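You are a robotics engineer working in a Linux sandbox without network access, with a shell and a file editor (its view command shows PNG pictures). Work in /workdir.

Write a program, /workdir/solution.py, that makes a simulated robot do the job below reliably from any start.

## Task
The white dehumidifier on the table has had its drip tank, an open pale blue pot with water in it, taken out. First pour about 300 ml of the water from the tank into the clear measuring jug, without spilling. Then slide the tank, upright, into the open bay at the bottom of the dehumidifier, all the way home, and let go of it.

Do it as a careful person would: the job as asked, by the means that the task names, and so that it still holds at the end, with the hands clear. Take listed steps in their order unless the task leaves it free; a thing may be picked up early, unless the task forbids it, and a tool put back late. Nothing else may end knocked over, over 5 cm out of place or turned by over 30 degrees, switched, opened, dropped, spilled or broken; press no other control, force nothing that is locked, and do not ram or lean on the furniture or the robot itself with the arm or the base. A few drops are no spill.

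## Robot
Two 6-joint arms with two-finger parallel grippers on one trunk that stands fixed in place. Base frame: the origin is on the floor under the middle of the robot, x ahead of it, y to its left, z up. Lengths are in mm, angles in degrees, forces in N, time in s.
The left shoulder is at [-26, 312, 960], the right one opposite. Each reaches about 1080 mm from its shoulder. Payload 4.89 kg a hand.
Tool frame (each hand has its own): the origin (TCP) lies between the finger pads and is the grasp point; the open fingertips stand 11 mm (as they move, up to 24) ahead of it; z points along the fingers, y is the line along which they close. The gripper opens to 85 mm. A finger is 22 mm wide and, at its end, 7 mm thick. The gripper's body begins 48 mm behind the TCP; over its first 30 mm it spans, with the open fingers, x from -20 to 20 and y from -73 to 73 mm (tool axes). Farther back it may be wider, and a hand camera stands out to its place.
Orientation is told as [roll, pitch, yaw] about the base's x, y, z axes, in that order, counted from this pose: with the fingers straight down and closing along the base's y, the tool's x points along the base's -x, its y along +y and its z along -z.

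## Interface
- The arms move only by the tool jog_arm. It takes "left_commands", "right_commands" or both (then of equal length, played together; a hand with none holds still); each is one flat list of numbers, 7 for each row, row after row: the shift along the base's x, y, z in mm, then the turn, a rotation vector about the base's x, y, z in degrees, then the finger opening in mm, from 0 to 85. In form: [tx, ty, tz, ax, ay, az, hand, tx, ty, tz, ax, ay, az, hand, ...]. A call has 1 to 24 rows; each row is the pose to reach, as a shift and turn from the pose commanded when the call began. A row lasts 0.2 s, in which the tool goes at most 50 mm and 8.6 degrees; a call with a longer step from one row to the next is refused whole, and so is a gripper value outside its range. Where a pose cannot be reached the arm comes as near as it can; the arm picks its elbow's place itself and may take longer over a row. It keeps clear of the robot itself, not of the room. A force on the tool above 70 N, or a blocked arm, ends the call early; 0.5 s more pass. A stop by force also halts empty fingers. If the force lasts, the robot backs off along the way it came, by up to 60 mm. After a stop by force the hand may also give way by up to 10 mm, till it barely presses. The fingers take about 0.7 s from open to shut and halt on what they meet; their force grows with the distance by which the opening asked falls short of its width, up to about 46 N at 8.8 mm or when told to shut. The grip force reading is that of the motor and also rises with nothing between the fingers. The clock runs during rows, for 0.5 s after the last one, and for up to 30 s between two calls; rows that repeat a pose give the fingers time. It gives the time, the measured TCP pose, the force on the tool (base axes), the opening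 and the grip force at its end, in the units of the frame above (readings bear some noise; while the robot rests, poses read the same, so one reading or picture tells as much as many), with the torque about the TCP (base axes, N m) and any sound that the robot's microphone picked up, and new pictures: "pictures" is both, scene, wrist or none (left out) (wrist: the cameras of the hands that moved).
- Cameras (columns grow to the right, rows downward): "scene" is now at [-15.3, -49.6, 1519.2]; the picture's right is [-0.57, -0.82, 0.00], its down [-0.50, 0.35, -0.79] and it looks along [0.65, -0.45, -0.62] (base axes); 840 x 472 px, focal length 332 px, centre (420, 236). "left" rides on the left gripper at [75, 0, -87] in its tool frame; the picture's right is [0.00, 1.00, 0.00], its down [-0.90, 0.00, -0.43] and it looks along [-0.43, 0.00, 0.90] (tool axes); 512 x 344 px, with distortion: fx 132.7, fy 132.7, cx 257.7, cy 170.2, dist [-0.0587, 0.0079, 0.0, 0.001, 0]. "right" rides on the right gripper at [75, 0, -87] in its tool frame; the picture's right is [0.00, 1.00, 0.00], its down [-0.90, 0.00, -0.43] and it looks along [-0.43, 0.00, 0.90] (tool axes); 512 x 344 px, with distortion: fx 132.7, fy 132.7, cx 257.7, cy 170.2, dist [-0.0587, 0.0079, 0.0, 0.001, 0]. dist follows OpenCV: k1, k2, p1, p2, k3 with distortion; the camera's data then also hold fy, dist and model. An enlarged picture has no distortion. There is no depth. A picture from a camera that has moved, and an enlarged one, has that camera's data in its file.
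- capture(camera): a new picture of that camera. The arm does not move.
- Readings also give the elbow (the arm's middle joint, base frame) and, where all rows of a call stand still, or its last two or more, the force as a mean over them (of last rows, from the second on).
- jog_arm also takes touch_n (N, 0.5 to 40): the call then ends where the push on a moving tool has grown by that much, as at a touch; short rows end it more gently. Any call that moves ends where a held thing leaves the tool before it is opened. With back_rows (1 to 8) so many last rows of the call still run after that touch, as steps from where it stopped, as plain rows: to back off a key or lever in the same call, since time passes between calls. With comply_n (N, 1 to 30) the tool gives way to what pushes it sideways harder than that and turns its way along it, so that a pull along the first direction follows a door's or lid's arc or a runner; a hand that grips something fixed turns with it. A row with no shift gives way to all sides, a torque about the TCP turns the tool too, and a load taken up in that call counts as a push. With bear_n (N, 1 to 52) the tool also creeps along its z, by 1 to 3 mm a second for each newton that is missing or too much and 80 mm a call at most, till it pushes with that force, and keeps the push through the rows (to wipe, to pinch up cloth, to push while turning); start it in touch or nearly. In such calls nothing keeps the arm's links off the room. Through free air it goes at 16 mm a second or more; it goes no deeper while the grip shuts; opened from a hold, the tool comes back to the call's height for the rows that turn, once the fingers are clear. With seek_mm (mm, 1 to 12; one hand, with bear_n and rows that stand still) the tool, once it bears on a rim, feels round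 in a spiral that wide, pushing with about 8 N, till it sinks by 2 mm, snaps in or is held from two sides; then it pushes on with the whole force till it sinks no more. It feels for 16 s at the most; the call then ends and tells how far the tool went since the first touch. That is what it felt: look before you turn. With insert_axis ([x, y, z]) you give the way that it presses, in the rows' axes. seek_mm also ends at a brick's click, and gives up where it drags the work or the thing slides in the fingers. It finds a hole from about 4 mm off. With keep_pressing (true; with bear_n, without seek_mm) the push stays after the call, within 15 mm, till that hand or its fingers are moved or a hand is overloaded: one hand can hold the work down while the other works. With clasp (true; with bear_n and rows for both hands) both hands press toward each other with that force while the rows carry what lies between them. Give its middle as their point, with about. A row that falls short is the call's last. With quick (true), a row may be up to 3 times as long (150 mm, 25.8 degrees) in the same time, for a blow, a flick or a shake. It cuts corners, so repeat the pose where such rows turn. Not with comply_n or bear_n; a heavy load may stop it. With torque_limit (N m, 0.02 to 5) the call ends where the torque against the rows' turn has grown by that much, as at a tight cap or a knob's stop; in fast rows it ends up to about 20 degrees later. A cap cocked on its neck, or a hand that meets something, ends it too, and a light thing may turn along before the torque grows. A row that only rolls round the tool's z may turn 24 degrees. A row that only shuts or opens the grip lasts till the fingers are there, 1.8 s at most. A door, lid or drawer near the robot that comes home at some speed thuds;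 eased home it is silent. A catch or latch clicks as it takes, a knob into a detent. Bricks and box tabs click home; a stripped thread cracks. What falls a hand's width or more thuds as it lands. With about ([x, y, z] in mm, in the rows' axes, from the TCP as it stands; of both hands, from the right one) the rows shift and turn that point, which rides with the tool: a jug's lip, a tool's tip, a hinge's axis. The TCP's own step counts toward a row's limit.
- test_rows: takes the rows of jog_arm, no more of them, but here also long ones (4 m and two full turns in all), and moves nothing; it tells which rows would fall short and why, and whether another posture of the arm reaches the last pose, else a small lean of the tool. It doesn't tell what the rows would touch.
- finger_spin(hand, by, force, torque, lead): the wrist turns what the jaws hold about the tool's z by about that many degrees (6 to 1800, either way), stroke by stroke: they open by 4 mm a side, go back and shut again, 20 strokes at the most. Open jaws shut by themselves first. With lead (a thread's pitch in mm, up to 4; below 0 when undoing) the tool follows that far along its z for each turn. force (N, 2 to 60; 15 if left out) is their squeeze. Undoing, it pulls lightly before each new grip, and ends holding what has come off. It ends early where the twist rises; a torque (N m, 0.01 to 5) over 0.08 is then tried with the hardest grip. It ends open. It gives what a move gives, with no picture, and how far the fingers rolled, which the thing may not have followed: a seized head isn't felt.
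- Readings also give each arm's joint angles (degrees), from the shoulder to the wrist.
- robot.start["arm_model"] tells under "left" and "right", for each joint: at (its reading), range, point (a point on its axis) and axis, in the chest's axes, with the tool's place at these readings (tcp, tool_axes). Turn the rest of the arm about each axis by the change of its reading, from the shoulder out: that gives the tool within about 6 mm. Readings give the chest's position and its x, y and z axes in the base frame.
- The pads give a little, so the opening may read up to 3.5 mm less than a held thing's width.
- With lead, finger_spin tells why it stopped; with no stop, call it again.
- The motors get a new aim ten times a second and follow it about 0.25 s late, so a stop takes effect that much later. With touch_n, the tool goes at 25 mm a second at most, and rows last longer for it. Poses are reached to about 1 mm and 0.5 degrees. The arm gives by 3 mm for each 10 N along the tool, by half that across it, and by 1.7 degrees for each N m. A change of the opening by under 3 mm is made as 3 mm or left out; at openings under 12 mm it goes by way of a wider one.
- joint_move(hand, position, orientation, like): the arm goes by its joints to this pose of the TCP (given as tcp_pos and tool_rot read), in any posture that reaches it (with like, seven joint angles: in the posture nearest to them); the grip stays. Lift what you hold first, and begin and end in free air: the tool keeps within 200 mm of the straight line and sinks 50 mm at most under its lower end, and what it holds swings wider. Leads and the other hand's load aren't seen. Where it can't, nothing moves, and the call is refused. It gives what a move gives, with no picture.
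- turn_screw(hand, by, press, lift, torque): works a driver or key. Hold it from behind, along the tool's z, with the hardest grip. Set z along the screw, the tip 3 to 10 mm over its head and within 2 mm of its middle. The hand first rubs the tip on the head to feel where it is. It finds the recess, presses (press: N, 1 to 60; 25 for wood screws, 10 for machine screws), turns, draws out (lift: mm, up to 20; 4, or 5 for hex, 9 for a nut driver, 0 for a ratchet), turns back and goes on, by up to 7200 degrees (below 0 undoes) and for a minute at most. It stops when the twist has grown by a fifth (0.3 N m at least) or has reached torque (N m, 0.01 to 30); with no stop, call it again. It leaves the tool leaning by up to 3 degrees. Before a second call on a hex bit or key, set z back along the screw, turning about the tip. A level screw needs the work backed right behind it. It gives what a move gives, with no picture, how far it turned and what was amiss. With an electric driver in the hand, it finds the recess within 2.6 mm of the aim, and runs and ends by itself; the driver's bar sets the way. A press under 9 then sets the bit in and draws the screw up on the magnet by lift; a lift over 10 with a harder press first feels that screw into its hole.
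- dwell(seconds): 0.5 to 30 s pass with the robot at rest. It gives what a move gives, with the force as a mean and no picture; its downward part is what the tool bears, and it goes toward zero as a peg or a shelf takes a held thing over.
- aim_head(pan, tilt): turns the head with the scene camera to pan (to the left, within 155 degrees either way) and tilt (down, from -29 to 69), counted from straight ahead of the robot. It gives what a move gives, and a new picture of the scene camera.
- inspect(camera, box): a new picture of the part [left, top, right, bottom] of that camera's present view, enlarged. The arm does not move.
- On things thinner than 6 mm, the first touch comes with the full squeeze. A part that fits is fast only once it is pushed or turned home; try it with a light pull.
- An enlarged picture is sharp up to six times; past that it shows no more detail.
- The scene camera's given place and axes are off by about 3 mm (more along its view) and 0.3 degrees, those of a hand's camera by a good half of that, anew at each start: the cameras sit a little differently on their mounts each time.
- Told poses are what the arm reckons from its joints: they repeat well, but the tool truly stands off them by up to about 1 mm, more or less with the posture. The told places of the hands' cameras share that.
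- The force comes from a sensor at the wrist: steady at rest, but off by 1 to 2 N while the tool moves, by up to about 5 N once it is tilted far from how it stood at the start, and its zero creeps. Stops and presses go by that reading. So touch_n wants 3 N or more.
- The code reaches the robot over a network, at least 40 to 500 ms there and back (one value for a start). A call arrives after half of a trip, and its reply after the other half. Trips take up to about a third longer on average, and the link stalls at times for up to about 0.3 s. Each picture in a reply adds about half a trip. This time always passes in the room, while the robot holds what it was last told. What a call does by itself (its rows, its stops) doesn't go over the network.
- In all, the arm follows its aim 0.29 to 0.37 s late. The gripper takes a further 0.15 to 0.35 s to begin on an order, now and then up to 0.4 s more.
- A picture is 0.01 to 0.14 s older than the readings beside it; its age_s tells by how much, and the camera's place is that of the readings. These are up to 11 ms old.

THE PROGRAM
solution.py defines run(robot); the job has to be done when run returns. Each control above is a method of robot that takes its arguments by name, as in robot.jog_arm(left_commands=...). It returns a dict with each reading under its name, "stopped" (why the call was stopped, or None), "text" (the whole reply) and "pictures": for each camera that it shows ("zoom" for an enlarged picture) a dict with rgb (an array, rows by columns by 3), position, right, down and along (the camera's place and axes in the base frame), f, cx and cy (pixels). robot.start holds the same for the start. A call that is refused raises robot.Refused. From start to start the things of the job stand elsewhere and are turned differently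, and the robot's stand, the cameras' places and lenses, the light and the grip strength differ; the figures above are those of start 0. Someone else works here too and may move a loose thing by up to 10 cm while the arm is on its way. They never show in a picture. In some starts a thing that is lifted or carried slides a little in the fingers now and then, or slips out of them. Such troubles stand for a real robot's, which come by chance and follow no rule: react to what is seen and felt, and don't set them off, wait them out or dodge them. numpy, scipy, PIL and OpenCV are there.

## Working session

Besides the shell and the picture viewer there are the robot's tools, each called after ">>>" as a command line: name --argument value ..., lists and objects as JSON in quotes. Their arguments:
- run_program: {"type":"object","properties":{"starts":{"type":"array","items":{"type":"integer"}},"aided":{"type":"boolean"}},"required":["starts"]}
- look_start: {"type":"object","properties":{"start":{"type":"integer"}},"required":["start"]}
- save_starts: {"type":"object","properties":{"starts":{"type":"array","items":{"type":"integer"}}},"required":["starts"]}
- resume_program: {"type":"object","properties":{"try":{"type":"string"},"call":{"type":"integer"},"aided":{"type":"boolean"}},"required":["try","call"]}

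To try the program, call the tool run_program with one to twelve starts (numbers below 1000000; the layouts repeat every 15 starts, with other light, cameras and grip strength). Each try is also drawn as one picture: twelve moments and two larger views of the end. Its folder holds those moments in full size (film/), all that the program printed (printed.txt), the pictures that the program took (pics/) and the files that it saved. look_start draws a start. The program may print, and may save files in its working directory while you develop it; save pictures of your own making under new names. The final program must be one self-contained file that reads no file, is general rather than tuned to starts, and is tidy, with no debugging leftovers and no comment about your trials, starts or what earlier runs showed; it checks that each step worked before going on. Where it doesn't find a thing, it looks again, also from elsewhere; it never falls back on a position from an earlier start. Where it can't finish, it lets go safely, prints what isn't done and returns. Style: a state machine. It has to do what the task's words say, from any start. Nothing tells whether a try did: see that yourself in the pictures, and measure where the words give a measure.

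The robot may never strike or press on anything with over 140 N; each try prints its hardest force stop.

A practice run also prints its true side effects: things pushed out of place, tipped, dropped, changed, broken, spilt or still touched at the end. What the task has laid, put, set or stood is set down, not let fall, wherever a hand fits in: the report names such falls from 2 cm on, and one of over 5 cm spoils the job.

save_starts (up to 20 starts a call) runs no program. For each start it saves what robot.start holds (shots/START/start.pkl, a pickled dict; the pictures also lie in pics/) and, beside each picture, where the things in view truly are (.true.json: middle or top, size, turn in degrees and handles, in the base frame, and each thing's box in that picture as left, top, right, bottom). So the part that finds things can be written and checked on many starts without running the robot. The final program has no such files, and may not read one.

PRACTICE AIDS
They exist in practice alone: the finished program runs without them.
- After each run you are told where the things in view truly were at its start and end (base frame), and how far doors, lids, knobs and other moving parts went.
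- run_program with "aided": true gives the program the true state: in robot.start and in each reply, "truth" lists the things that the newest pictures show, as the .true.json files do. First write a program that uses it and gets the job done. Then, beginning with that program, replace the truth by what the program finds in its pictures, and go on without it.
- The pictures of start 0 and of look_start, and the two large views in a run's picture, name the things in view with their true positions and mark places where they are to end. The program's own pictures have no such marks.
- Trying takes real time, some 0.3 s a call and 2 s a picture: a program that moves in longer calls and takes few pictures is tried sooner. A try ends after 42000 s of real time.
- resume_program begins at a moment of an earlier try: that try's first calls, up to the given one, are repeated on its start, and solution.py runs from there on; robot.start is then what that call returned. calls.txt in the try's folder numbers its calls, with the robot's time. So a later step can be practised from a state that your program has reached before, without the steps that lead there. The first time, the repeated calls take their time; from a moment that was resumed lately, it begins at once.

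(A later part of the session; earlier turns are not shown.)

View /workdir/w/a.png

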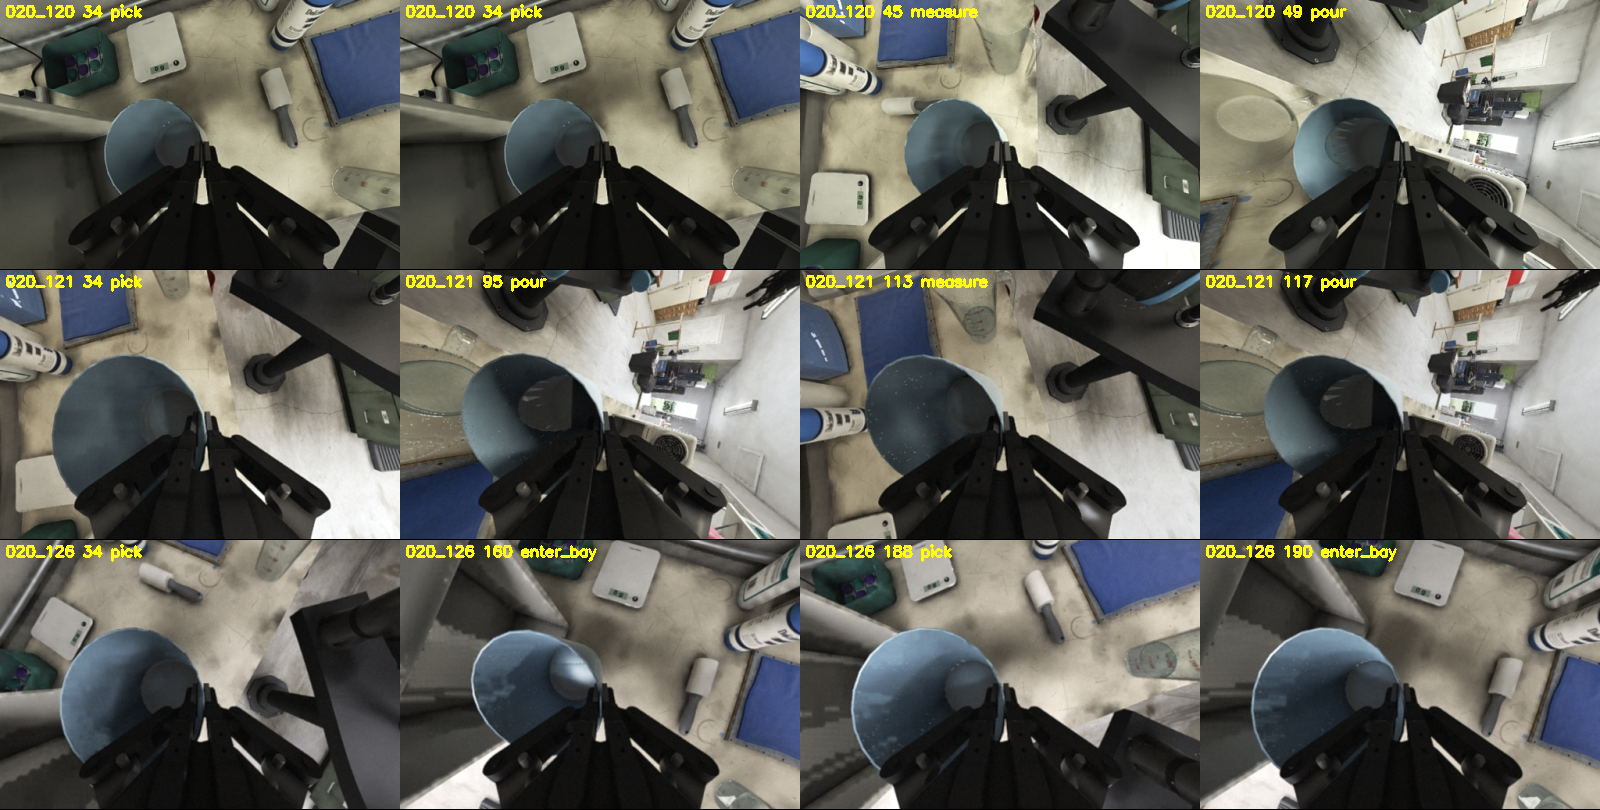

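```bash
cd /workdir; cat w/build.sh; wc -l w/src/*; cat w/src/a_base.py
```

```text
#!/bin/sh
# usage: build.sh final|dry|wet
cd /workdir; cat w/src/a_base.py w/src/b_plan.py w/src/c_view.py w/src/d_find.py w/src/e_job.py > solution.py
[ "$1" = final ] || { cat w/src/z_dev2.py >> solution.py; [ "$1" = dry ] && echo 'DRY=True' >> solution.py || echo 'DRY=False' >> solution.py; }
python3 -m py_compile solution.py; wc -l solution.py
  336 w/src/a_base.py
  197 w/src/b_plan.py
   83 w/src/c_view.py
  220 w/src/d_find.py
  327 w/src/e_job.py
   78 w/src/z_dev1.py
   85 w/src/z_dev2.py
 1326 total
"""Pour 300 ml from the dehumidifier's tank into the measuring jug, then slide the tank home.

The hand cameras find the tank, the jug and the dehumidifier. One hand pinches the tank's wall,
pours by weight, stands the tank in the mouth of the bay and pushes it to the back wall.
Lengths are in mm, angles in degrees, forces in N; poses are 4 x 4 matrices in the base frame.
"""
import itertools

import cv2
import numpy as np
from scipy.ndimage import map_coordinates, uniform_filter1d
from scipy.sparse import coo_matrix
from scipy.sparse.csgraph import dijkstra
from scipy.spatial import cKDTree
from scipy.spatial.transform import Rotation, Slerp

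X, Y, Z = np.eye(3)

# The tank's frame lies in the middle of its rim, with x toward the place where it is pinched.
TANK_RIM, TANK_FOOT, TANK_HEIGHT, TANK_TAPER = 74.5, 66.5, 160.0, 3.0
TANK_WEIGHT = 1.2

# The jug's radii and height, and how far its handle stands out from its axis.
JUG_RIM, JUG_FOOT, JUG_HEIGHT, JUG_HANDLE = 59.0, 48.0, 145.0, 96.0

# The bay's frame lies on the table under the middle of the bay, with x out of its mouth.
BAY_DEPTH, BAY_WIDTH, BAY_FLOOR, BAY_CEILING = 85.0, 156.0, 30.0, 250.0
CASE_BACK, CASE_WIDTH, CASE_TOP = -155.0, 170.0, 500.0
CASE_BOXES = np.array([
    [[CASE_BACK, -CASE_WIDTH, BAY_CEILING], [BAY_DEPTH, CASE_WIDTH, CASE_TOP]],
    [[CASE_BACK, -CASE_WIDTH, 0], [BAY_DEPTH, CASE_WIDTH, BAY_FLOOR]],
    [[CASE_BACK, -CASE_WIDTH, 0], [BAY_DEPTH, -BAY_WIDTH, CASE_TOP]],
    [[CASE_BACK, BAY_WIDTH, 0], [BAY_DEPTH, CASE_WIDTH, CASE_TOP]],
    [[CASE_BACK, -CASE_WIDTH, 0], [-BAY_DEPTH, CASE_WIDTH, CASE_TOP]],
    [[0, -160, 300], [103, 20, 480]],       # fan grille
    [[0, 60, 335], [115, 120, 395]],        # dial
])

WANTED_ML = 300.0
ML_PER_N = 1000 / 9.81
CARRY_HEIGHT = 70.0


class Trouble(Exception):
    """A step did not work; the state machine decides how to go on."""


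# ---------------------------------------------------------------------------------- geometry

def unit(v):
    v = np.asarray(v, float)
    return v / np.maximum(np.linalg.norm(v, axis=-1, keepdims=True), 1e-9)


def vectors(*parts):
    return np.stack(np.broadcast_arrays(*parts), -1).astype(float)


def combinations(*choices):
    """Every combination of the choices, as one flat array for each of them."""
    return [grid.ravel() for grid in np.meshgrid(*choices, indexing="ij")]


def shift(offset):
    offset = np.asarray(offset, float)
    pose = np.tile(np.eye(4), offset.shape[:-1] + (1, 1))
    pose[..., :3, 3] = offset
    return pose


def turn(axis, degrees):
    angle = np.radians(np.asarray(degrees, float))[..., None, None]
    cross = np.zeros((4, 4))
    cross[:3, :3] = np.cross(np.eye(3), axis)
    return np.eye(4) + np.sin(angle) * cross + (1 - np.cos(angle)) * (cross @ cross)


def place(pose):
    return pose[..., :3, 3]


def apply(pose, points):
    return points @ np.swapaxes(pose[..., :3, :3], -1, -2) + place(pose)[..., None, :]


def bearing(v):
    return np.degrees(np.arctan2(v[..., 1], v[..., 0]))


def heading(degrees):
    return vectors(np.cos(np.radians(degrees)), np.sin(np.radians(degrees)), 0)


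def wrap(degrees):
    return (degrees + 180) % 360 - 180


def length(v):
    return np.linalg.norm(v, axis=-1)


def angle_between(a, b):
    """The angle by which two poses are turned against each other."""
    trace = np.sum(a[..., :3, :3] * b[..., :3, :3], (-1, -2))
    return np.degrees(np.arccos(np.clip((trace - 1) / 2, -1, 1)))


def tilt_of(pose):
    return np.degrees(np.arccos(np.clip(pose[..., 2, 2], -1, 1)))


def ring(radius, z, count):
    return radius * heading(np.arange(count) * 360 / count) + z * Z


# -------------------------------------------------------------------------------------- arms

JOINT_RANGE = np.array([[-170, -70, 8, -60, 22, -172], [170, 110, 155, 265, 152, 172]], float)
CAMERA = np.array([75.0, 0.0, -87.0])
LINK_RADII = np.array([65] * 5 + [62, 52, 46, 44, 44] + [42] * 6, float)
TANK_POINTS = np.vstack([ring(TANK_RIM, 0, 12), ring(71, -80, 12), ring(TANK_FOOT, -TANK_HEIGHT, 12)])


def hand_balls(opening):
    """Balls (x, y, z, radius) in the tool's frame that cover the hand; the finger pads come first."""
    half, reach = opening / 2 + 4, 13 - opening * 0.14
    balls = [[0, s * half, z, 11] for z in (reach, reach - 16) for s in (1, -1)]
    balls += [[0, s * y, z, r] for s in (1, -1) for y, z, r in (
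        (half + 8, -28, 14), (40 + opening * 0.16, -48, 20), (43 + opening * 0.13, -68, 20), (38, -90, 20))]
    balls += [[0, 0, -z, 39] for z in (85, 110, 135, 165, 200)] + [[0, 0, -260, 45]]
    return np.array(balls + [[79, 0, -97, 25], [50, 0, -105, 20], [-38, 0, -97, 25]], float)


class Arm:
    """One arm: its kinematics, its latest readings and its moves."""

    def __init__(self, robot, name):
        self.robot, self.name = robot, name
        self.side = 1 if name == "right" else -1
        self.pan = np.array([60.0, -420.0 * self.side, 960.0])
        self.flange = np.eye(4)
        self.flange[:3, :3] = [[-1, 0, 0], [0, 0, self.side], [0, self.side, 0]]
        self.read(robot.start)
        self.asked_opening = 85.0 if self.opening > 60 else 0.0

    def read(self, reply):
        self.pose = shift(reply[self.name + "_tcp_pos"])
        rotation = Rotation.from_euler("xyz", reply[self.name + "_tool_rot"], degrees=True)
        self.pose[:3, :3] = rotation.as_matrix() @ np.diag([-1.0, 1.0, -1.0])
        self.joints = np.delete(reply[self.name + "_joint angles"], 2)
        self.opening = reply[self.name + "_opening"]
        self.load = -reply.get(self.name + "_mean force", reply[self.name + "_force"])[2]
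        self.time = reply["time"]

    def forward(self, q):
        """The tool's pose and points along the links at these joint angles."""
        s = self.side
        shoulder = shift(self.pan) @ turn(Z, s * q[..., 0]) @ turn(Y, q[..., 1])
        elbow = shoulder @ shift([0, 7 * s, 425]) @ turn(Y, q[..., 2])
        wrist = elbow @ shift([0, 0, 392]) @ turn(Y, -q[..., 3])
        tool = (wrist @ shift([100, 127 * s, 0]) @ turn(X, -s * q[..., 4]) @ turn(Y, q[..., 5])
                @ self.flange @ shift([0, 0, 242]))
        links = [apply(shoulder, vectors(0, 138 * s, np.linspace(0, 425, 5))),
                 apply(elbow, vectors(0, 0, np.linspace(0, 392, 6)[:5])),
                 apply(wrist, vectors([0, 0, 0, -18, 40, 100], s * np.array([-18, 35, 85, 127, 127, 127]), 0))]
        return tool, np.concatenate(links, -2)

    def inverse(self, pose):
        """Joint angles for these poses with the elbow up, and the degrees left to the nearest limit."""
        s = self.side
        wrist = place(pose) - 242 * pose[..., :3, 2] - self.pan
        out = np.sqrt(np.maximum(wrist[..., 0] ** 2 + wrist[..., 1] ** 2 - 134 ** 2, 0))
        pan = bearing(wrist) - np.degrees(np.arctan2(134 * s, out))
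        m = turn(Z, -pan) @ pose @ self.flange.T
        pitch = np.arctan2(-s * m[..., 0, 1], -s * m[..., 2, 1])
        x, z = out - 100 * np.cos(pitch), wrist[..., 2] + 100 * np.sin(pitch)
        cosine = np.clip((x * x + z * z - 425 ** 2 - 392 ** 2) / (2 * 425 * 392), -1, 1)
        elbow = np.arccos(cosine)
        lift = np.arctan2(x, z) - np.arctan2(392 * np.sin(elbow), 425 + 392 * cosine)
        q = np.degrees(vectors(s * np.radians(pan), lift, elbow, lift + elbow - pitch,
                               np.arccos(np.clip(m[..., 1, 1], -1, 1)),
                               np.arctan2(-s * m[..., 1, 0], s * m[..., 1, 2])))
        middle = JOINT_RANGE.mean(0)
        q = middle + wrap(q - middle)
        slack = np.minimum(q - JOINT_RANGE[0], JOINT_RANGE[1] - q).min(-1)
        return q, np.minimum(slack, (out - 110) / 4)

    def swing(self, poses, other):
        """How far the busiest joint turns between each of the poses and the other pose."""
        return np.abs(self.inverse(poses)[0] - self.inverse(other)[0]).max(-1)

    def balls(self, q, opening):
        """Centres and radii of balls that cover the arm and its hand."""
        tool, links = self.forward(q)
        hand = hand_balls(opening)
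        return np.concatenate([links, apply(tool, hand[:, :3])], -2), np.append(LINK_RADII, hand[:, 3])

    def rows(self, poses, **options):
        """Plays one call of rows; returns why it was stopped, if it was."""
        turns = Rotation.from_matrix(poses[:, :3, :3] @ self.pose[:3, :3].T).as_rotvec(degrees=True)
        table = np.column_stack([place(poses) - place(self.pose), turns, [self.asked_opening] * len(poses)])
        reply = self.robot.jog_arm(**{self.name + "_commands": table.ravel().tolist()}, pictures="none", **options)
        self.read(reply)
        return reply["stopped"]

    def follow(self, path, mm=40.0, degrees=7.0, touch=None):
        """Moves through the poses, at most so far a row. With touch, returns whether it touched."""
        path = np.concatenate([self.pose[None], np.reshape(path, (-1, 4, 4))])
        steps = np.maximum(length(np.diff(place(path), axis=0)) / mm, angle_between(path[1:], path[:-1]) / degrees)
        along = np.append(0, np.cumsum(steps + 1e-6))
        marks = np.linspace(0, along[-1], int(np.ceil(along[-1])) + 1)[1:]
        poses = shift(vectors(*[np.interp(marks, along, column) for column in place(path).T]))
        poses[:, :3, :3] = Slerp(along, Rotation.from_matrix(path[:, :3, :3]))(marks).as_matrix()
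        for part in np.array_split(poses, -(-len(poses) // 24)):
            stopped = self.rows(part, **({"touch_n": touch} if touch else {}))
            if stopped and touch:
                return True
            if stopped:
                raise Trouble(f"the {self.name} arm was stopped: {stopped}")
            if length(place(part[-1]) - place(self.pose)) > 12 or angle_between(part[-1], self.pose) > 4:
                raise Trouble(f"the {self.name} arm fell short of its aim")
        return False

    def grip(self, opening):
        self.asked_opening = opening
        self.rows(self.pose[None])

    def rest(self, seconds):
        self.read(self.robot.dwell(seconds=seconds))

    def weigh(self, pose, count):
        """The mean load at a pose. The sensor settles anew after each move, so the hand bobs in between."""
        loads = []
        for _ in range(count):
            if self.rows(np.array([shift(6 * Z) @ pose] + [pose] * 7)):
                raise Trouble("weighing was cut short")
            loads.append(self.load)
        return float(np.mean(loads))


# ------------------------------------------------------------------------------------- room

def box_distance(points, low, high):
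    excess = np.abs(points - (low + high) / 2) - (high - low) / 2
    return length(np.maximum(excess, 0)) + np.minimum(excess.max(-1), 0)


def post_distance(points, top, radius):
    """Distance to an upright cylinder that reaches from far below up to the point top."""
    aside, above = length(points[..., :2] - top[:2]) - radius, points[..., 2] - top[2]
    return np.hypot(np.maximum(aside, 0), np.maximum(above, 0)) + np.minimum(np.maximum(aside, above), 0)


class Room:
    """What is known of the things on the table, and how far the robot stays from them."""

    def __init__(self, arms):
        self.arms = arms
        self.tank = None        # middle of the tank's rim where it last stood
        self.jug = None         # middle of the jug's rim
        self.bay = None         # pose of the bay

    @property
    def table(self):
        return self.tank[2] - TANK_HEIGHT if self.bay is None else self.bay[2, 3]

    def in_bay_frame(self, points):
        return (points - place(self.bay)) @ self.bay[:3, :3]

    def in_bay(self, rims):
        """Whether a tank with its rim there would stand on the bay's floor."""
        return self.in_bay_frame(rims)[..., 0] < BAY_DEPTH

    def rim_height(self, rims):
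        return self.table + TANK_HEIGHT + BAY_FLOOR * self.in_bay(rims)

    def rearward(self, points):
        """How far points lie behind the bay's middle line, as seen from the robot."""
        return -np.sign(self.in_bay_frame(np.zeros(3))[1]) * self.in_bay_frame(points)[..., 1]

    def distance(self, points, clutter):
        """Distance to the table and to what stands on it; clutter is the height left to unknown things."""
        if self.bay is None:
            away, height = length(points[..., :2]), points[..., 2]
            return np.min([np.maximum(680 - away, height - 1390), 900 - away, height - 1100], 0)
        local = self.in_bay_frame(points)
        parts = [local[..., 2] - clutter, max(250, self.rearward(self.tank) + 170) - self.rearward(points)]
        parts += [box_distance(local, low, high) for low, high in CASE_BOXES]
        if self.jug is None:
            parts.append(local[..., 2] - 220)
        return np.min(parts, 0)

    def clearance(self, arm, q, opening, hold=None, low=False, ignore=()):
        """The least gap between the arm, with the tank if it holds it, and everything else."""
        points, radii = arm.balls(q, opening)
        count = len(LINK_RADII)
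        margins = np.where(np.arange(len(radii)) < count, 15.0, 0.0)
        clutter = np.where((margins == 0) & low, 0.0, 55.0)
        if hold is not None:
            tank = apply(arm.forward(q)[0] @ np.linalg.inv(hold), TANK_POINTS)
            points = np.concatenate([points, tank], -2)
            radii, margins = np.pad(radii, (0, len(TANK_POINTS))), np.pad(margins, (0, len(TANK_POINTS)))
            clutter = np.append(clutter, [-100.0 if low else 40.0] * len(TANK_POINTS))
        points, radii, margins, clutter, own = points[..., 3:, :], radii[3:], margins[3:], clutter[3:], points
        gaps = np.minimum(self.distance(points, clutter), post_distance(points, np.array([-80, 0, 1650]), 80))
        if self.jug is not None:
            near = post_distance(points, self.jug, JUG_HANDLE + 10)
            if "jug" in ignore:
                near[..., -len(TANK_POINTS):] = np.inf
            gaps = np.minimum(gaps, near)
        if hold is None and self.tank is not None and "tank" not in ignore:
            gaps = np.minimum(gaps, post_distance(points, self.tank, TANK_RIM + 5))
        other = next(a for a in self.arms if a is not arm)
        centres, sizes = other.balls(other.joints, 85)
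        for centre, size in zip(centres[2:count:2], sizes[2:count:2]):
            gaps = np.minimum(gaps, length(points - centre) - size - 35)
        gaps = np.minimum(gaps, length(points - apply(other.pose, -80 * Z[None])[0]) - 130)
        gaps = (gaps - radii - margins).min(-1)
        if hold is not None:
            front_line = min(self.rearward(self.tank), self.rearward(self.jug), -CASE_WIDTH)
            gaps = np.minimum(gaps, 24 + (self.rearward(tank.mean(-2)) - front_line) / 8)
        front, front_radii = points[..., count - 3:, :], radii[count - 3:]
        for k in range(9):
            gaps = np.minimum(gaps, (length(front - own[..., k, None, :]) - front_radii).min(-1) - LINK_RADII[k])
        return np.minimum(gaps, (post_distance(front, arm.pan + 70 * Z, 90) - front_radii).min(-1))

    def margin(self, arm, paths, opening, **options):
        """How much room each tool pose of each path leaves, to things and to the joints' limits."""
        q, slack = arm.inverse(paths)
        margin = np.where(slack > -3, 4 + 2 * slack, -1000.0)
        margin[np.abs(np.diff(q, axis=1)).max((1, 2), initial=0) > 60] = -1000.0
        usable = np.flatnonzero(margin.min(1) > -1000)
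        for part in np.array_split(usable, 1 + len(usable) * paths.shape[1] // 3000):
            if len(part):
                margin[part] = np.minimum(margin[part], self.clearance(arm, q[part], opening, **options))
        return margin
```

```bash
cd /workdir; cat w/src/b_plan.py
```

```text
# ---------------------------------------------------------------------------------- planning

HOME = np.array([-14.0, 0.0, BAY_FLOOR + TANK_HEIGHT])
HOVER, PINCH_OPENING, RUN_UP, PUSH_HEIGHT = 75.0, 40.0, 125.0, 45.0
POUR_PACE, POUR_HOLD = 1.25, 4.0        # degrees a second while water runs, and seconds at the last tilt


def pinch(lean, sense):
    """The tool's pose in the tank's frame: astride the wall, leaning along it, with the camera on top."""
    wall = shift((TANK_RIM - 1) * X) @ turn(Y, TANK_TAPER) @ shift(-25 * Z)
    return wall @ turn(X, sense * lean) @ turn(Z, -sense * 90) @ turn(Y, 180)


def kept_table():
    """The most that the tank keeps (ml) at each tilt."""
    tilts = np.arange(0, 93.0)
    depth, across = combinations(np.arange(0.5, TANK_HEIGHT - 4), np.linspace(-0.995, 0.995, 200))
    radius = TANK_RIM - 2.5 - depth * (TANK_RIM - TANK_FOOT) / TANK_HEIGHT
    volume = 2 * radius ** 2 * np.sqrt(1 - across ** 2) * 0.01 / 1000
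    inward = TANK_RIM - 2.5 - across * radius
    return tilts, np.array([volume[depth * np.cos(a) > inward * np.sin(a)].sum() for a in np.radians(tilts)])


TILTS, KEPT = kept_table()


def tilt_keeping(ml):
    return float(np.interp(-ml, -KEPT, TILTS))


def outflow(water, tilt):
    """How much (ml) runs out when the tank is tipped this far at the pouring pace, and held there."""
    tilts = np.append(np.arange(tilt_keeping(water), tilt, POUR_PACE / 10), [tilt] * int(10 * (POUR_HOLD + 1.7)))
    left = water
    for kept in np.interp(tilts, TILTS, KEPT):
        left -= 0.0003 * max(0.0, left - kept) ** 2
    return water - left


def tilt_giving(water, ml):
    tilts = tilt_keeping(water) + np.arange(0, 30, 0.5)
    return float(np.interp(ml, [outflow(water, tilt) for tilt in tilts], tilts))


def pouring(jug, azimuth, spin, onset, tilts):
    """Poses of the tank as it rolls over the jug's edge, clear of spout and handle, toward azimuth."""
    tilts = np.asarray(tilts, float)
    wall = np.radians(tilts + TANK_TAPER)
    gap = np.interp(tilts, [0, 30], [35, 12])
    over = np.radians(np.maximum(tilts, onset - 6) + TANK_TAPER)
    along = np.interp(tilts, [0, onset - 6], [0, 1])
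    along = along * (JUG_HANDLE - 20 + 12 * np.cos(over)) / np.sin(over) + (1 - along) * 88
    lip = vectors(along * np.sin(wall) - gap * np.cos(wall) - JUG_HANDLE, 0,
                  along * np.cos(wall) + gap * np.sin(wall) - 3)
    return (shift(jug) @ turn(Z, azimuth) @ shift(lip) @ turn(Y, tilts) @ shift(-TANK_RIM * X)
            @ turn(Z, spin))


def plan_travel(room, arm, goal, **options):
    """A short free path for the empty hand: straight in its joints, or over two waypoints."""
    start, end = arm.joints, arm.inverse(goal)[0]
    spread = np.array([25.0, 20, 20, 30, 30, 60])
    noise = np.random.default_rng(0).normal(size=(3, 600, 6)) * spread * np.linspace(0, 1.5, 600)[:, None]
    stops = np.stack(np.broadcast_arrays(start, (2 * start + end) / 3 + noise[0] + noise[1] / 2,
                                         (start + 2 * end) / 3 + noise[0] + noise[2] / 2, end), 1)
    order = np.argsort(length(np.diff(stops, axis=1) / spread).sum(1))
    weights = np.maximum(0, 1 - np.abs(np.linspace(0, 3, 46)[:, None] - np.arange(4)))
    for wanted, part in itertools.product((22, 10), np.split(order, 30)):
        paths = arm.forward(weights @ stops[part])[0]
        margin = room.margin(arm, paths, 85, **options)
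        away = [length(place(paths - paths[:, k, None])) for k in (0, -1)]
        needed = np.minimum(margin[:, :1] + 0.1 * away[0], margin[:, -1:] + 0.1 * away[1]) - 4
        free = np.all(margin >= np.clip(needed, -60, wanted), 1)
        if free.any():
            return paths[np.argmax(free)]
    raise Trouble("found no free path for the arm")


def plan_carry(room, arm, hold, goals, penalties, onward=None):
    """The cheapest way for the upright tank to one of the goals, with a view to going onward from there.

    Returns the goal's index and the tank's poses on the way. Costs are in steps of 30 mm or 10 degrees.
    """
    out, aside, spin = combinations(np.arange(180, 1200, 30.0), np.arange(-360, 361, 30.0), np.arange(0, 360, 10.0))
    grid = room.bay @ shift(vectors(out, aside, CARRY_HEIGHT + TANK_HEIGHT)) @ turn(Z, spin)
    margin = room.margin(arm, (grid @ hold)[:, None], 0, hold=hold)[:, 0]
    start = arm.pose @ np.linalg.inv(hold)
    poses = np.concatenate([[start, start if onward is None else onward], goals, grid[margin > 8]])
    toll = 1 + np.append(np.zeros(2 + len(goals)), np.maximum(0, 25 - margin[margin > 8]) / 4)
    features = np.column_stack([place(poses)[:, :2] / 30, arm.inverse(poses @ hold)[0][:, 5] / 10])
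    a, b = cKDTree(features).query_pairs(2.0, output_type="ndarray").T
    graph = coo_matrix(((length(features[a] - features[b]) + 1e-3) * (toll[a] + toll[b]) / 2, (a, b)),
                       (len(poses),) * 2)
    costs, previous = dijkstra(graph, directed=False, indices=[0, 1], return_predecessors=True)
    total = penalties + (costs[0] + np.minimum(costs[1], 200))[2:2 + len(goals)]
    if not np.isfinite(total).any():
        raise Trouble("found no free path for the tank")
    nodes = [2 + np.argmin(total)]
    while nodes[-1]:
        nodes.append(previous[0, nodes[-1]])
    way = poses[nodes[::-1]]
    states = np.column_stack([place(way), np.unwrap(bearing(way[:, :3, 0]), period=360)])
    states = uniform_filter1d(np.pad(states, ((1, 1), (0, 0)), "edge"), 3, axis=0, mode="nearest")
    return nodes[0] - 2, shift(states[:, :3]) @ turn(Z, states[:, 3])


def plan_pour(room, arm, hold, water, missing, onward):
    """The direction to pour in, the tank's spin, and the tilt at which the water reaches the lip."""
    azimuth, aside = combinations(np.arange(0, 360, 7.5), [15, 0, 30, -15])
    spin = np.sign(hold[1, 0]) * aside - 180
    tilts = np.linspace(0, min(TILTS[-1], tilt_keeping(water - missing) + 8), 10)
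    paths = pouring(room.jug, azimuth[:, None], spin[:, None], tilt_keeping(water), tilts)
    margin = room.margin(arm, paths @ hold, 0, hold=hold, ignore=("jug",)).min(1)
    usable = np.flatnonzero(margin > 10)
    penalties = 3 * np.maximum(0, 24 - margin) + np.abs(aside - 12)
    best = usable[plan_carry(room, arm, hold, paths[usable, 0], penalties[usable], onward)[0]]
    return azimuth[best], spin[best], tilt_keeping(water)


def plan_glance(room, arm, hold, onward):
    """A pose of the tank, well clear of the jug, from which the carrying hand's camera sees the jug."""
    azimuth, aside, away = combinations(np.arange(0, 360, 15.0), np.arange(75, 151, 15.0), [280, 240])
    centres = room.jug - away[:, None] * heading(azimuth) + (CARRY_HEIGHT + TANK_HEIGHT - JUG_HEIGHT) * Z
    poses = shift(centres) @ turn(Z, azimuth + np.sign(hold[1, 0]) * aside - 180)
    usable = room.margin(arm, (poses @ hold)[:, None], 0, hold=hold)[:, 0] > 15
    penalties = (280 - away + np.abs(aside - 105)) / 8
    return plan_carry(room, arm, hold, poses[usable], penalties[usable], onward)[1][-1]


def plan_entry(room, arm, hold):
    """The tank's poses from before the bay to as deep in it as the hand can take it, or None."""
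    depth, aside, spin = combinations(np.arange(45, 70, 3.0), np.arange(-60, 61, 15.0), np.arange(-75, 76, 3.0))
    run_up = shift([[RUN_UP, 0, CARRY_HEIGHT - BAY_FLOOR], [RUN_UP, 0, 18], [55, 0, 18], [25, 0, 7], [0, 0, 7]])
    paths = room.bay @ run_up @ (shift(vectors(depth, aside, HOME[2])) @ turn(Z, spin))[:, None]
    margin = room.margin(arm, paths[:, 1:] @ hold, 0, hold=hold, low=True).min(1)
    cost = depth + 0.15 * np.abs(aside) - 1.2 * np.minimum(margin, 10)
    best = np.argmin(np.where(margin > 5, cost, np.inf))
    return paths[best] if margin[best] > 5 else None


def plan_pinch(room, arm):
    """A hold that serves for the bay too, the tool's pose for taking the tank so, and the way into the bay."""
    for lean, sense in itertools.product((28, 22), (1, -1)):
        hold = pinch(lean, sense)
        entry = plan_entry(room, arm, hold)
        poses = shift(room.tank) @ turn(Z, np.arange(0, 360, 5.0)) @ hold
        paths = shift(np.outer([HOVER + 50, HOVER, 0], Z)) @ poses[:, None]
        margin = room.margin(arm, paths, PINCH_OPENING, ignore=("tank",)).min(1)
        best = np.argmax(np.where(margin > 10, np.minimum(margin, 35) - 0.03 * arm.swing(poses, arm.pose), -np.inf))
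        if entry is not None and margin[best] > 10:
            return hold, poses[best], entry
    raise Trouble("found no way to take the tank")


def plan_stand(room, arm, hold):
    """The way for the held tank to a free place on the table: where it stood, or else before the bay."""
    mouth = apply(room.bay, np.array([[BAY_DEPTH + RUN_UP, 0, TANK_HEIGHT]]))[0]
    index, spin = combinations([0, 1], np.arange(0, 360, 10.0))
    poses = shift(np.array([room.tank, mouth])[index]) @ turn(Z, spin)
    paths = shift(np.outer([CARRY_HEIGHT, 0], Z)) @ poses[:, None]
    usable = room.margin(arm, paths @ hold, 0, hold=hold, low=True).min(1) > 10
    return plan_carry(room, arm, hold, paths[usable, 0], 100 * index[usable])[1]


def plan_push(room, arm):
    """Tool poses that push the tank home between the open fingertips."""
    start = room.in_bay_frame(room.tank)
    bend = np.array([min(start[0] - 1, HOME[0] + 12), 0, start[2]])
    way = unit(bend - start) if abs(start[1]) > 8 else -X
    centres = np.array([start - 45 * way, start, bend if abs(start[1]) > 8 else start - X, HOME - 13 * X])
    centres[:, 2] = BAY_FLOOR + PUSH_HEIGHT
    askew, pitch, roll = combinations(np.arange(-25, 26, 5.0), np.arange(20, 51, 5.0), [0, 180])
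    tool = turn(Z, bearing(way) + askew) @ shift(-54 * X) @ turn(Y, 90 + pitch) @ turn(Z, roll) @ shift(-11 * Z)
    paths = room.bay @ shift(centres) @ tool[:, None]
    margin = np.minimum(room.margin(arm, paths, 85, low=True, ignore=("tank",)).min(1), 20)
    balls = hand_balls(85)[4:]
    margin = np.minimum(margin, (length(apply(tool, balls[:, :3])[..., :2]) - balls[:, 3]).min(1) - TANK_RIM + 10)
    usable = (margin > 6) & (np.abs(wrap(bearing(way) + askew - 180)) < 36)
    best = np.argmax(np.where(usable, margin - 0.3 * np.abs(askew), -np.inf))
    if not usable[best]:
        raise Trouble("found no way to push the tank")
    return paths[best]


def plan_view(room, arm, target, wish, leeway):
    """A handy tool pose that points at the target with the camera near the place wished for, or None."""
    steps = np.linspace(-leeway, leeway, 5)
    *offset, roll = combinations(steps, steps, steps[1:], np.arange(0, 360, 24.0))
    offset = vectors(*offset)
    sight = unit(target - wish - offset)
    poses = (shift(wish + offset) @ turn(Z, bearing(sight)) @ turn(Y, np.degrees(np.arccos(sight[:, 2])))
             @ turn(Z, roll) @ shift(-CAMERA))
    margin = room.margin(arm, poses[:, None], 85)[:, 0]
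    best = np.argmin(np.where(margin > 30, arm.swing(poses, arm.pose) + 200 * length(offset) / leeway, np.inf))
    return poses[best] if margin[best] > 30 else None
```

```bash
cd /workdir; cat w/src/e_job.py
```

```text
# ----------------------------------------------------------------------------------- the job

SURVEY_JOINTS = np.array([[pan, -22.0, 65.0, 75.0, 90.0, 0.0] for pan in (-40, -10, -70)])
MOST_SETBACKS, MOST_POURS = 12, 9


class Job:
    """The state machine: each state does one step, checks it and returns the next state."""

    def __init__(self, robot):
        self.robot = robot
        self.arms = [Arm(robot, "left"), Arm(robot, "right")]
        self.cameras = {arm: Camera(robot, arm) for arm in self.arms}
        self.room = Room(self.arms)
        self.arm = None         # the arm that does the work
        self.hold = None        # the tool's pose in the tank's frame while it holds the tank
        self.seat = None        # how far down the tank seemed to sit in the pads when it was lifted
        self.entry = None       # the tank's way into the bay
        self.station = None     # the tank's pose for weighing it and looking at the jug
        self.tare = None        # ml that the load at the station and the water in the jug come to
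        self.aim = None         # the direction of the pour, the tank's spin and the tilt at which it first ran
        self.last_pour = None   # the tilt of a pour that has yet to be measured, and the ml in the tank before it
        self.lag = 0.0          # how much further the hand has to tilt than the tank's shape tells
        self.total = 0.0        # ml in the tank and the jug together
        self.poured = 0.0       # ml in the jug
        self.pours = self.setbacks = 0
        self.pour_done = self.home = False

    def run(self):
        state = self.survey
        while state:
            try:
                state = state()
            except (Trouble, self.robot.Refused) as trouble:
                state = self.setback(f"{state.__name__}: {trouble}", self.recover)
        print(f"The jug holds about {self.poured:.0f} ml.")
        if not self.pour_done:
            print(f"Not done: pouring {WANTED_ML:.0f} ml into the jug.")
        print("The tank is home in the bay." if self.home else "Not done: sliding the tank home.")

    def setback(self, reason, state):
        """Tells of a step that did not work, and returns the state to go on with."""
        print(reason)
        self.setbacks += 1
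        if self.setbacks > MOST_SETBACKS + 2:
            return None
        return state if self.setbacks <= MOST_SETBACKS else self.give_up

    # States

    def survey(self):
        """Looks over the table from high up for the tank, and for the dehumidifier beside it."""
        room = self.room
        for arm in sorted(self.arms, key=lambda arm: -abs(place(arm.pose)[1])):
            self.travel(arm, arm.forward(SURVEY_JOINTS[self.setbacks % 3])[0])
        room.bay = room.jug = None
        views = {arm: self.cameras[arm].wide() for arm in self.arms}
        rim, fit = best_of(spot_tank(view) for view in views.values())
        if fit < 0.55:
            return self.setback("The tank is not in sight.", self.survey)
        self.arm = min(self.arms, key=lambda arm: length(arm.pan - rim))
        view = self.look(rim, views[self.arm].eye)
        room.tank, fit = fit_tank([self.camera.close(rim, 160)], rim, 15, 15)
        if fit < 0.45:
            return self.setback("What looked like the tank is something else.", self.survey)
        bay, fit = best_of(spot_case([each], room.tank) for each in (view, views[self.arm]))
        if fit < 0.38:
            return self.setback("The dehumidifier is not in sight.", self.survey)
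        room.bay = bay
        return self.find_bay

    def find_bay(self):
        """Measures the dehumidifier's front from two sides."""
        room = self.room
        front = apply(room.bay, np.array([[BAY_DEPTH, 0, 230]]))[0]
        out, toward = room.bay[:3, 0], unit((self.arm.pan - front) * [1, 1, 0])
        views = [self.look(front, front + 450 * unit(way) + 170 * Z, 330)
                 for way in (out + 0.6 * toward, 0.25 * out + toward)]
        bay, fit = fit_case(views, room.bay, 15)
        if fit < 0.42:
            return self.setback("The dehumidifier is not where it seemed to be.", self.survey)
        room.bay = bay
        room.tank[2] = room.rim_height(room.tank)
        return self.find_tank if self.pour_done else self.find_jug

    def find_jug(self):
        """Looks for the jug on the table, and makes sure of it from above."""
        room, pan = self.room, self.arm.pan
        room.jug = None
        middle = np.append((room.tank + pan)[:2] / 2, room.table)
        side = np.cross(Z, unit((room.tank - pan) * [1, 1, 0]))
        views = [self.look(middle, middle + aside * side + 520 * Z) for aside in (120, -120)]
        for rim, _ in spot_jug(views, room.tank + (JUG_HEIGHT - TANK_HEIGHT) * Z, 700)[:4]:
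            if plan_view(room, self.arm, rim, rim + 260 * Z, 120) is not None:
                rim, fit = spot_jug([self.look(rim, rim + 260 * Z, 140, leeway=120)], rim, 110)[0]
                if fit > 0.42:
                    room.jug = rim
                    return self.find_tank
        return self.setback("The jug is not in sight.", self.find_jug)

    def find_tank(self):
        """Looks at the tank from close by; where it stands tells what is to be done with it."""
        room = self.room
        middle = room.tank - TANK_HEIGHT / 2 * Z
        eye = middle + (330 * room.bay[:3, 0] + 130 * Z if room.in_bay(room.tank) else 150 * room.bay[:3, 0] + 380 * Z)
        steps = np.arange(-240, 241, 8.0)
        rims = room.tank + vectors(*combinations(steps, steps), 0)
        rims[:, 2] = room.rim_height(rims)
        rim, fit = pick_out_tank(self.look(middle, eye, 170 if room.in_bay(room.tank) else None), rims)
        if fit < 0.4:
            return self.setback("The tank does not seem to stand where it was.", self.find_tank)
        room.tank = rim
        if not (self.pour_done and room.in_bay(rim)):
            return self.pick
        self.home = room.in_bay_frame(rim)[0] < HOME[0] + 13
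        return None if self.home else self.setback("The tank is not home yet.", self.push)

    def pick(self):
        """Pinches the tank's wall, lifts the tank and weighs its water."""
        arm, room = self.arm, self.room
        hold, pose, self.entry = plan_pinch(room, arm)
        self.travel(arm, shift((HOVER + 50) * Z) @ pose)
        arm.grip(PINCH_OPENING)
        arm.follow(shift(HOVER * Z) @ pose, mm=15)
        empty = arm.weigh(shift(HOVER * Z) @ pose, 3)
        rim, fit = fit_tank([self.camera.close(room.tank, 130)], room.tank, 8)
        if fit < 0.42 or length(rim - room.tank) > 20:
            return self.setback("The tank has been moved.", self.recover)
        pose, room.tank = shift(rim - room.tank) @ pose, rim
        arm.follow(shift(40 * Z) @ pose, mm=15)
        if arm.follow(pose, mm=10, touch=8):
            raise Trouble("the fingers met something on the way down")
        self.hold, self.seat, self.station = hold, None, None
        arm.grip(0)
        if not self.holding:
            raise Trouble("the fingers did not catch the tank's wall")
        lifted = shift(CARRY_HEIGHT * Z) @ pose
        arm.follow(lifted, mm=12)
        water = (arm.weigh(lifted, 3) - empty - TANK_WEIGHT) * ML_PER_N
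        if self.last_pour:
            self.poured = self.total - water
        self.total, self.last_pour, self.lag = self.poured + water, None, 0.0 if self.pours else 1.5
        self.check_hold()
        return self.enter_bay if self.pour_done else self.measure

    def measure(self):
        """From beside the jug, weighs the tank and sees where the jug stands and how much it holds."""
        arm, room = self.arm, self.room
        if self.station is None:
            self.aim = self.tare = None
            self.station = plan_glance(room, arm, self.hold, self.pour_poses([0])[0])
        self.carry_to(self.station)
        load = arm.weigh(self.station @ self.hold, 8) * ML_PER_N
        self.tare = load + self.poured if self.tare is None else self.tare
        sightings = spot_jug([self.camera.close(room.jug - 50 * Z, 130)], room.jug, 110)
        rim, fit = best_of((rim, fit + 0.06 * (length(rim - room.jug) < 15)) for rim, fit in sightings)
        if self.pours and self.holding:
            self.take_stock(self.tare - load, rim)
        self.check_hold()
        if self.poured > WANTED_ML - 12:
            self.pour_done = True
            return self.enter_bay
        if self.pours == MOST_POURS:
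            return self.give_up
        if length(rim - room.jug) > 15:
            room.jug, self.station = rim, None
            return self.setback("The jug has been moved.", self.measure if fit > 0.3 else self.recover)
        return self.pour

    def pour(self):
        """Tips the tank over the jug for three quarters of what is missing, and rights it again."""
        self.aim = self.aim or self.plan_pour()
        tilt = min(tilt_giving(self.water, 0.75 * (WANTED_ML - self.poured)) + self.lag, TILTS[-1])
        brink = min(tilt_keeping(self.water) + min(self.lag, 0) - 2, tilt)
        self.carry_to(self.pour_poses([0])[0])
        self.tip(0, brink - 10, 10)
        self.check_hold()
        self.last_pour, self.pours = (tilt, self.water), self.pours + 1
        self.tip(brink - 10, brink, 6)
        self.tip(brink, tilt, POUR_PACE)
        self.arm.rest(POUR_HOLD)
        self.tip(tilt, 0, 10)
        return self.measure

    def enter_bay(self):
        """Slides the tank into the mouth of the bay, as far as the hand fits in, and lets go of it."""
        self.carry_to(self.entry[0])
        self.check_hold()
        self.arm.follow(self.entry[1] @ self.hold, mm=12)
        self.arm.follow(self.entry[2:] @ self.hold, mm=10, touch=8)
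        if length(place(self.tank_pose) - place(self.entry[-1])) > 8:
            raise Trouble("the tank met something on its way into the bay")
        self.stand()
        return self.push

    def push(self):
        """Pushes the tank with the open fingertips till it meets the back of the bay."""
        arm, room = self.arm, self.room
        path = plan_push(room, arm)
        arm.grip(85)
        self.travel(arm, path[0], low=True)
        arm.follow(path[1:], mm=6, touch=10)
        room.tank = apply(room.bay, HOME[None])[0]
        arm.follow(shift(110 * room.bay[:3, 0]) @ arm.pose, mm=15)
        return self.find_tank

    def recover(self):
        """Gets the hand free and clear, and goes on from a fresh look."""
        room = self.room
        if room.bay is None:
            return self.survey
        self.free_hand()
        if room.in_bay(room.tank):
            return self.find_tank
        return self.find_bay

    def give_up(self):
        if self.room.bay is not None:
            self.free_hand()
        return None

    # Steps that the states share

    @property
    def camera(self):
        return self.cameras[self.arm]

    @property
    def tank_pose(self):
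        return self.arm.pose @ np.linalg.inv(self.hold)

    @property
    def water(self):
        return self.total - self.poured

    @property
    def holding(self):
        return self.hold is not None and 2 < self.arm.opening < 14

    def travel(self, arm, goal, **options):
        arm.follow(plan_travel(self.room, arm, goal, **options))

    def look(self, target, eye, radius=None, leeway=160):
        """A picture of the target from near the eye's place; after each setback, from a little elsewhere."""
        eye = eye + 50 * min(self.setbacks, 1) * heading(140.0 * self.setbacks)
        pose = plan_view(self.room, self.arm, target, eye, leeway)
        if pose is None:
            raise Trouble("found no place to look from")
        self.travel(self.arm, pose)
        return self.camera.wide() if radius is None else self.camera.close(target, radius)

    def carry(self, way):
        self.arm.follow(way @ self.hold, mm=18, degrees=4.5)

    def carry_to(self, pose):
        self.carry(plan_carry(self.room, self.arm, self.hold, [pose], 0)[1])

    def check_hold(self):
        if not self.holding:
            raise Trouble("the tank is no longer in the hand")
        slide = fit_held(self.camera.wide(), self.tank_pose)
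        self.seat = min(slide, 5.0) if self.seat is None else self.seat
        if slide > self.seat + 10:
            self.hold = shift((slide - self.seat) * Z) @ self.hold
            raise Trouble("the tank has slid in the fingers")

    def plan_pour(self):
        return plan_pour(self.room, self.arm, self.hold, self.water, WANTED_ML - self.poured, self.entry[0])

    def pour_poses(self, tilts):
        return pouring(self.room.jug, *(self.aim or self.plan_pour()), tilts)

    def tip(self, start, end, pace):
        """Rolls the tank over the jug's edge from one tilt to another, at so many degrees a second."""
        tilts = np.linspace(start, end, 2 + int(abs(end - start) / 2))
        self.arm.follow(self.pour_poses(tilts) @ self.hold, mm=10, degrees=pace / 5)

    def take_stock(self, weighed, rim):
        """Works out what the jug holds from the tank's weight and the water's level, and learns from it."""
        seen, fit = fit_water(self.camera.close(rim - 120 * Z, 80), rim, max(weighed, 50), 20)
        self.poured = weighed
        if self.last_pour:
            tilt, before = self.last_pour
            self.lag, self.last_pour = tilt - tilt_giving(before, before - self.water), None

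    def stand(self):
        """Lowers the tank till it is borne, and lets go of it."""
        arm, room = self.arm, self.room
        rim, hanging = place(self.tank_pose), arm.load
        lowest = shift((room.rim_height(rim) - 14 - rim[2]) * Z) @ arm.pose
        for _ in range(4):
            if not arm.follow(lowest, mm=2.5, touch=6):
                break
            if arm.load < hanging - 2 or place(arm.pose)[2] < place(lowest)[2] + 26:
                return self.let_go()
        raise Trouble("the tank found nothing to stand on")

    def let_go(self):
        """Opens the fingers and draws them off the tank's wall, and out of the bay if they are in it."""
        arm, room = self.arm, self.room
        rim = place(self.tank_pose)
        room.tank = np.append(rim[:2], room.rim_height(rim))
        arm.grip(PINCH_OPENING)
        self.hold = None
        back = shift(22 * Z) @ arm.pose @ shift(-35 * Z)
        arm.follow([back, shift(50 * room.bay[:3, 0] + 10 * Z) @ back], mm=10)

    def free_hand(self):
        """Stands the tank on the table if it is held, from wherever a step broke off."""
        arm, room = self.arm, self.room
        arm.rest(0.5)
        if self.holding:
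            if tilt_of(self.tank_pose) > 4:
                self.tip(tilt_of(self.tank_pose), 0, 10)
            out, _, up = room.in_bay_frame(place(self.tank_pose))
            outside = shift(max(0, 180 - out) * room.bay[:3, 0]) @ arm.pose
            arm.follow([outside, shift((CARRY_HEIGHT + TANK_HEIGHT - up) * Z) @ outside], mm=10)
            self.carry(plan_stand(room, arm, self.hold))
            self.stand()
        elif self.hold is not None:
            self.let_go()


def run(robot):
    Job(robot).run()
```

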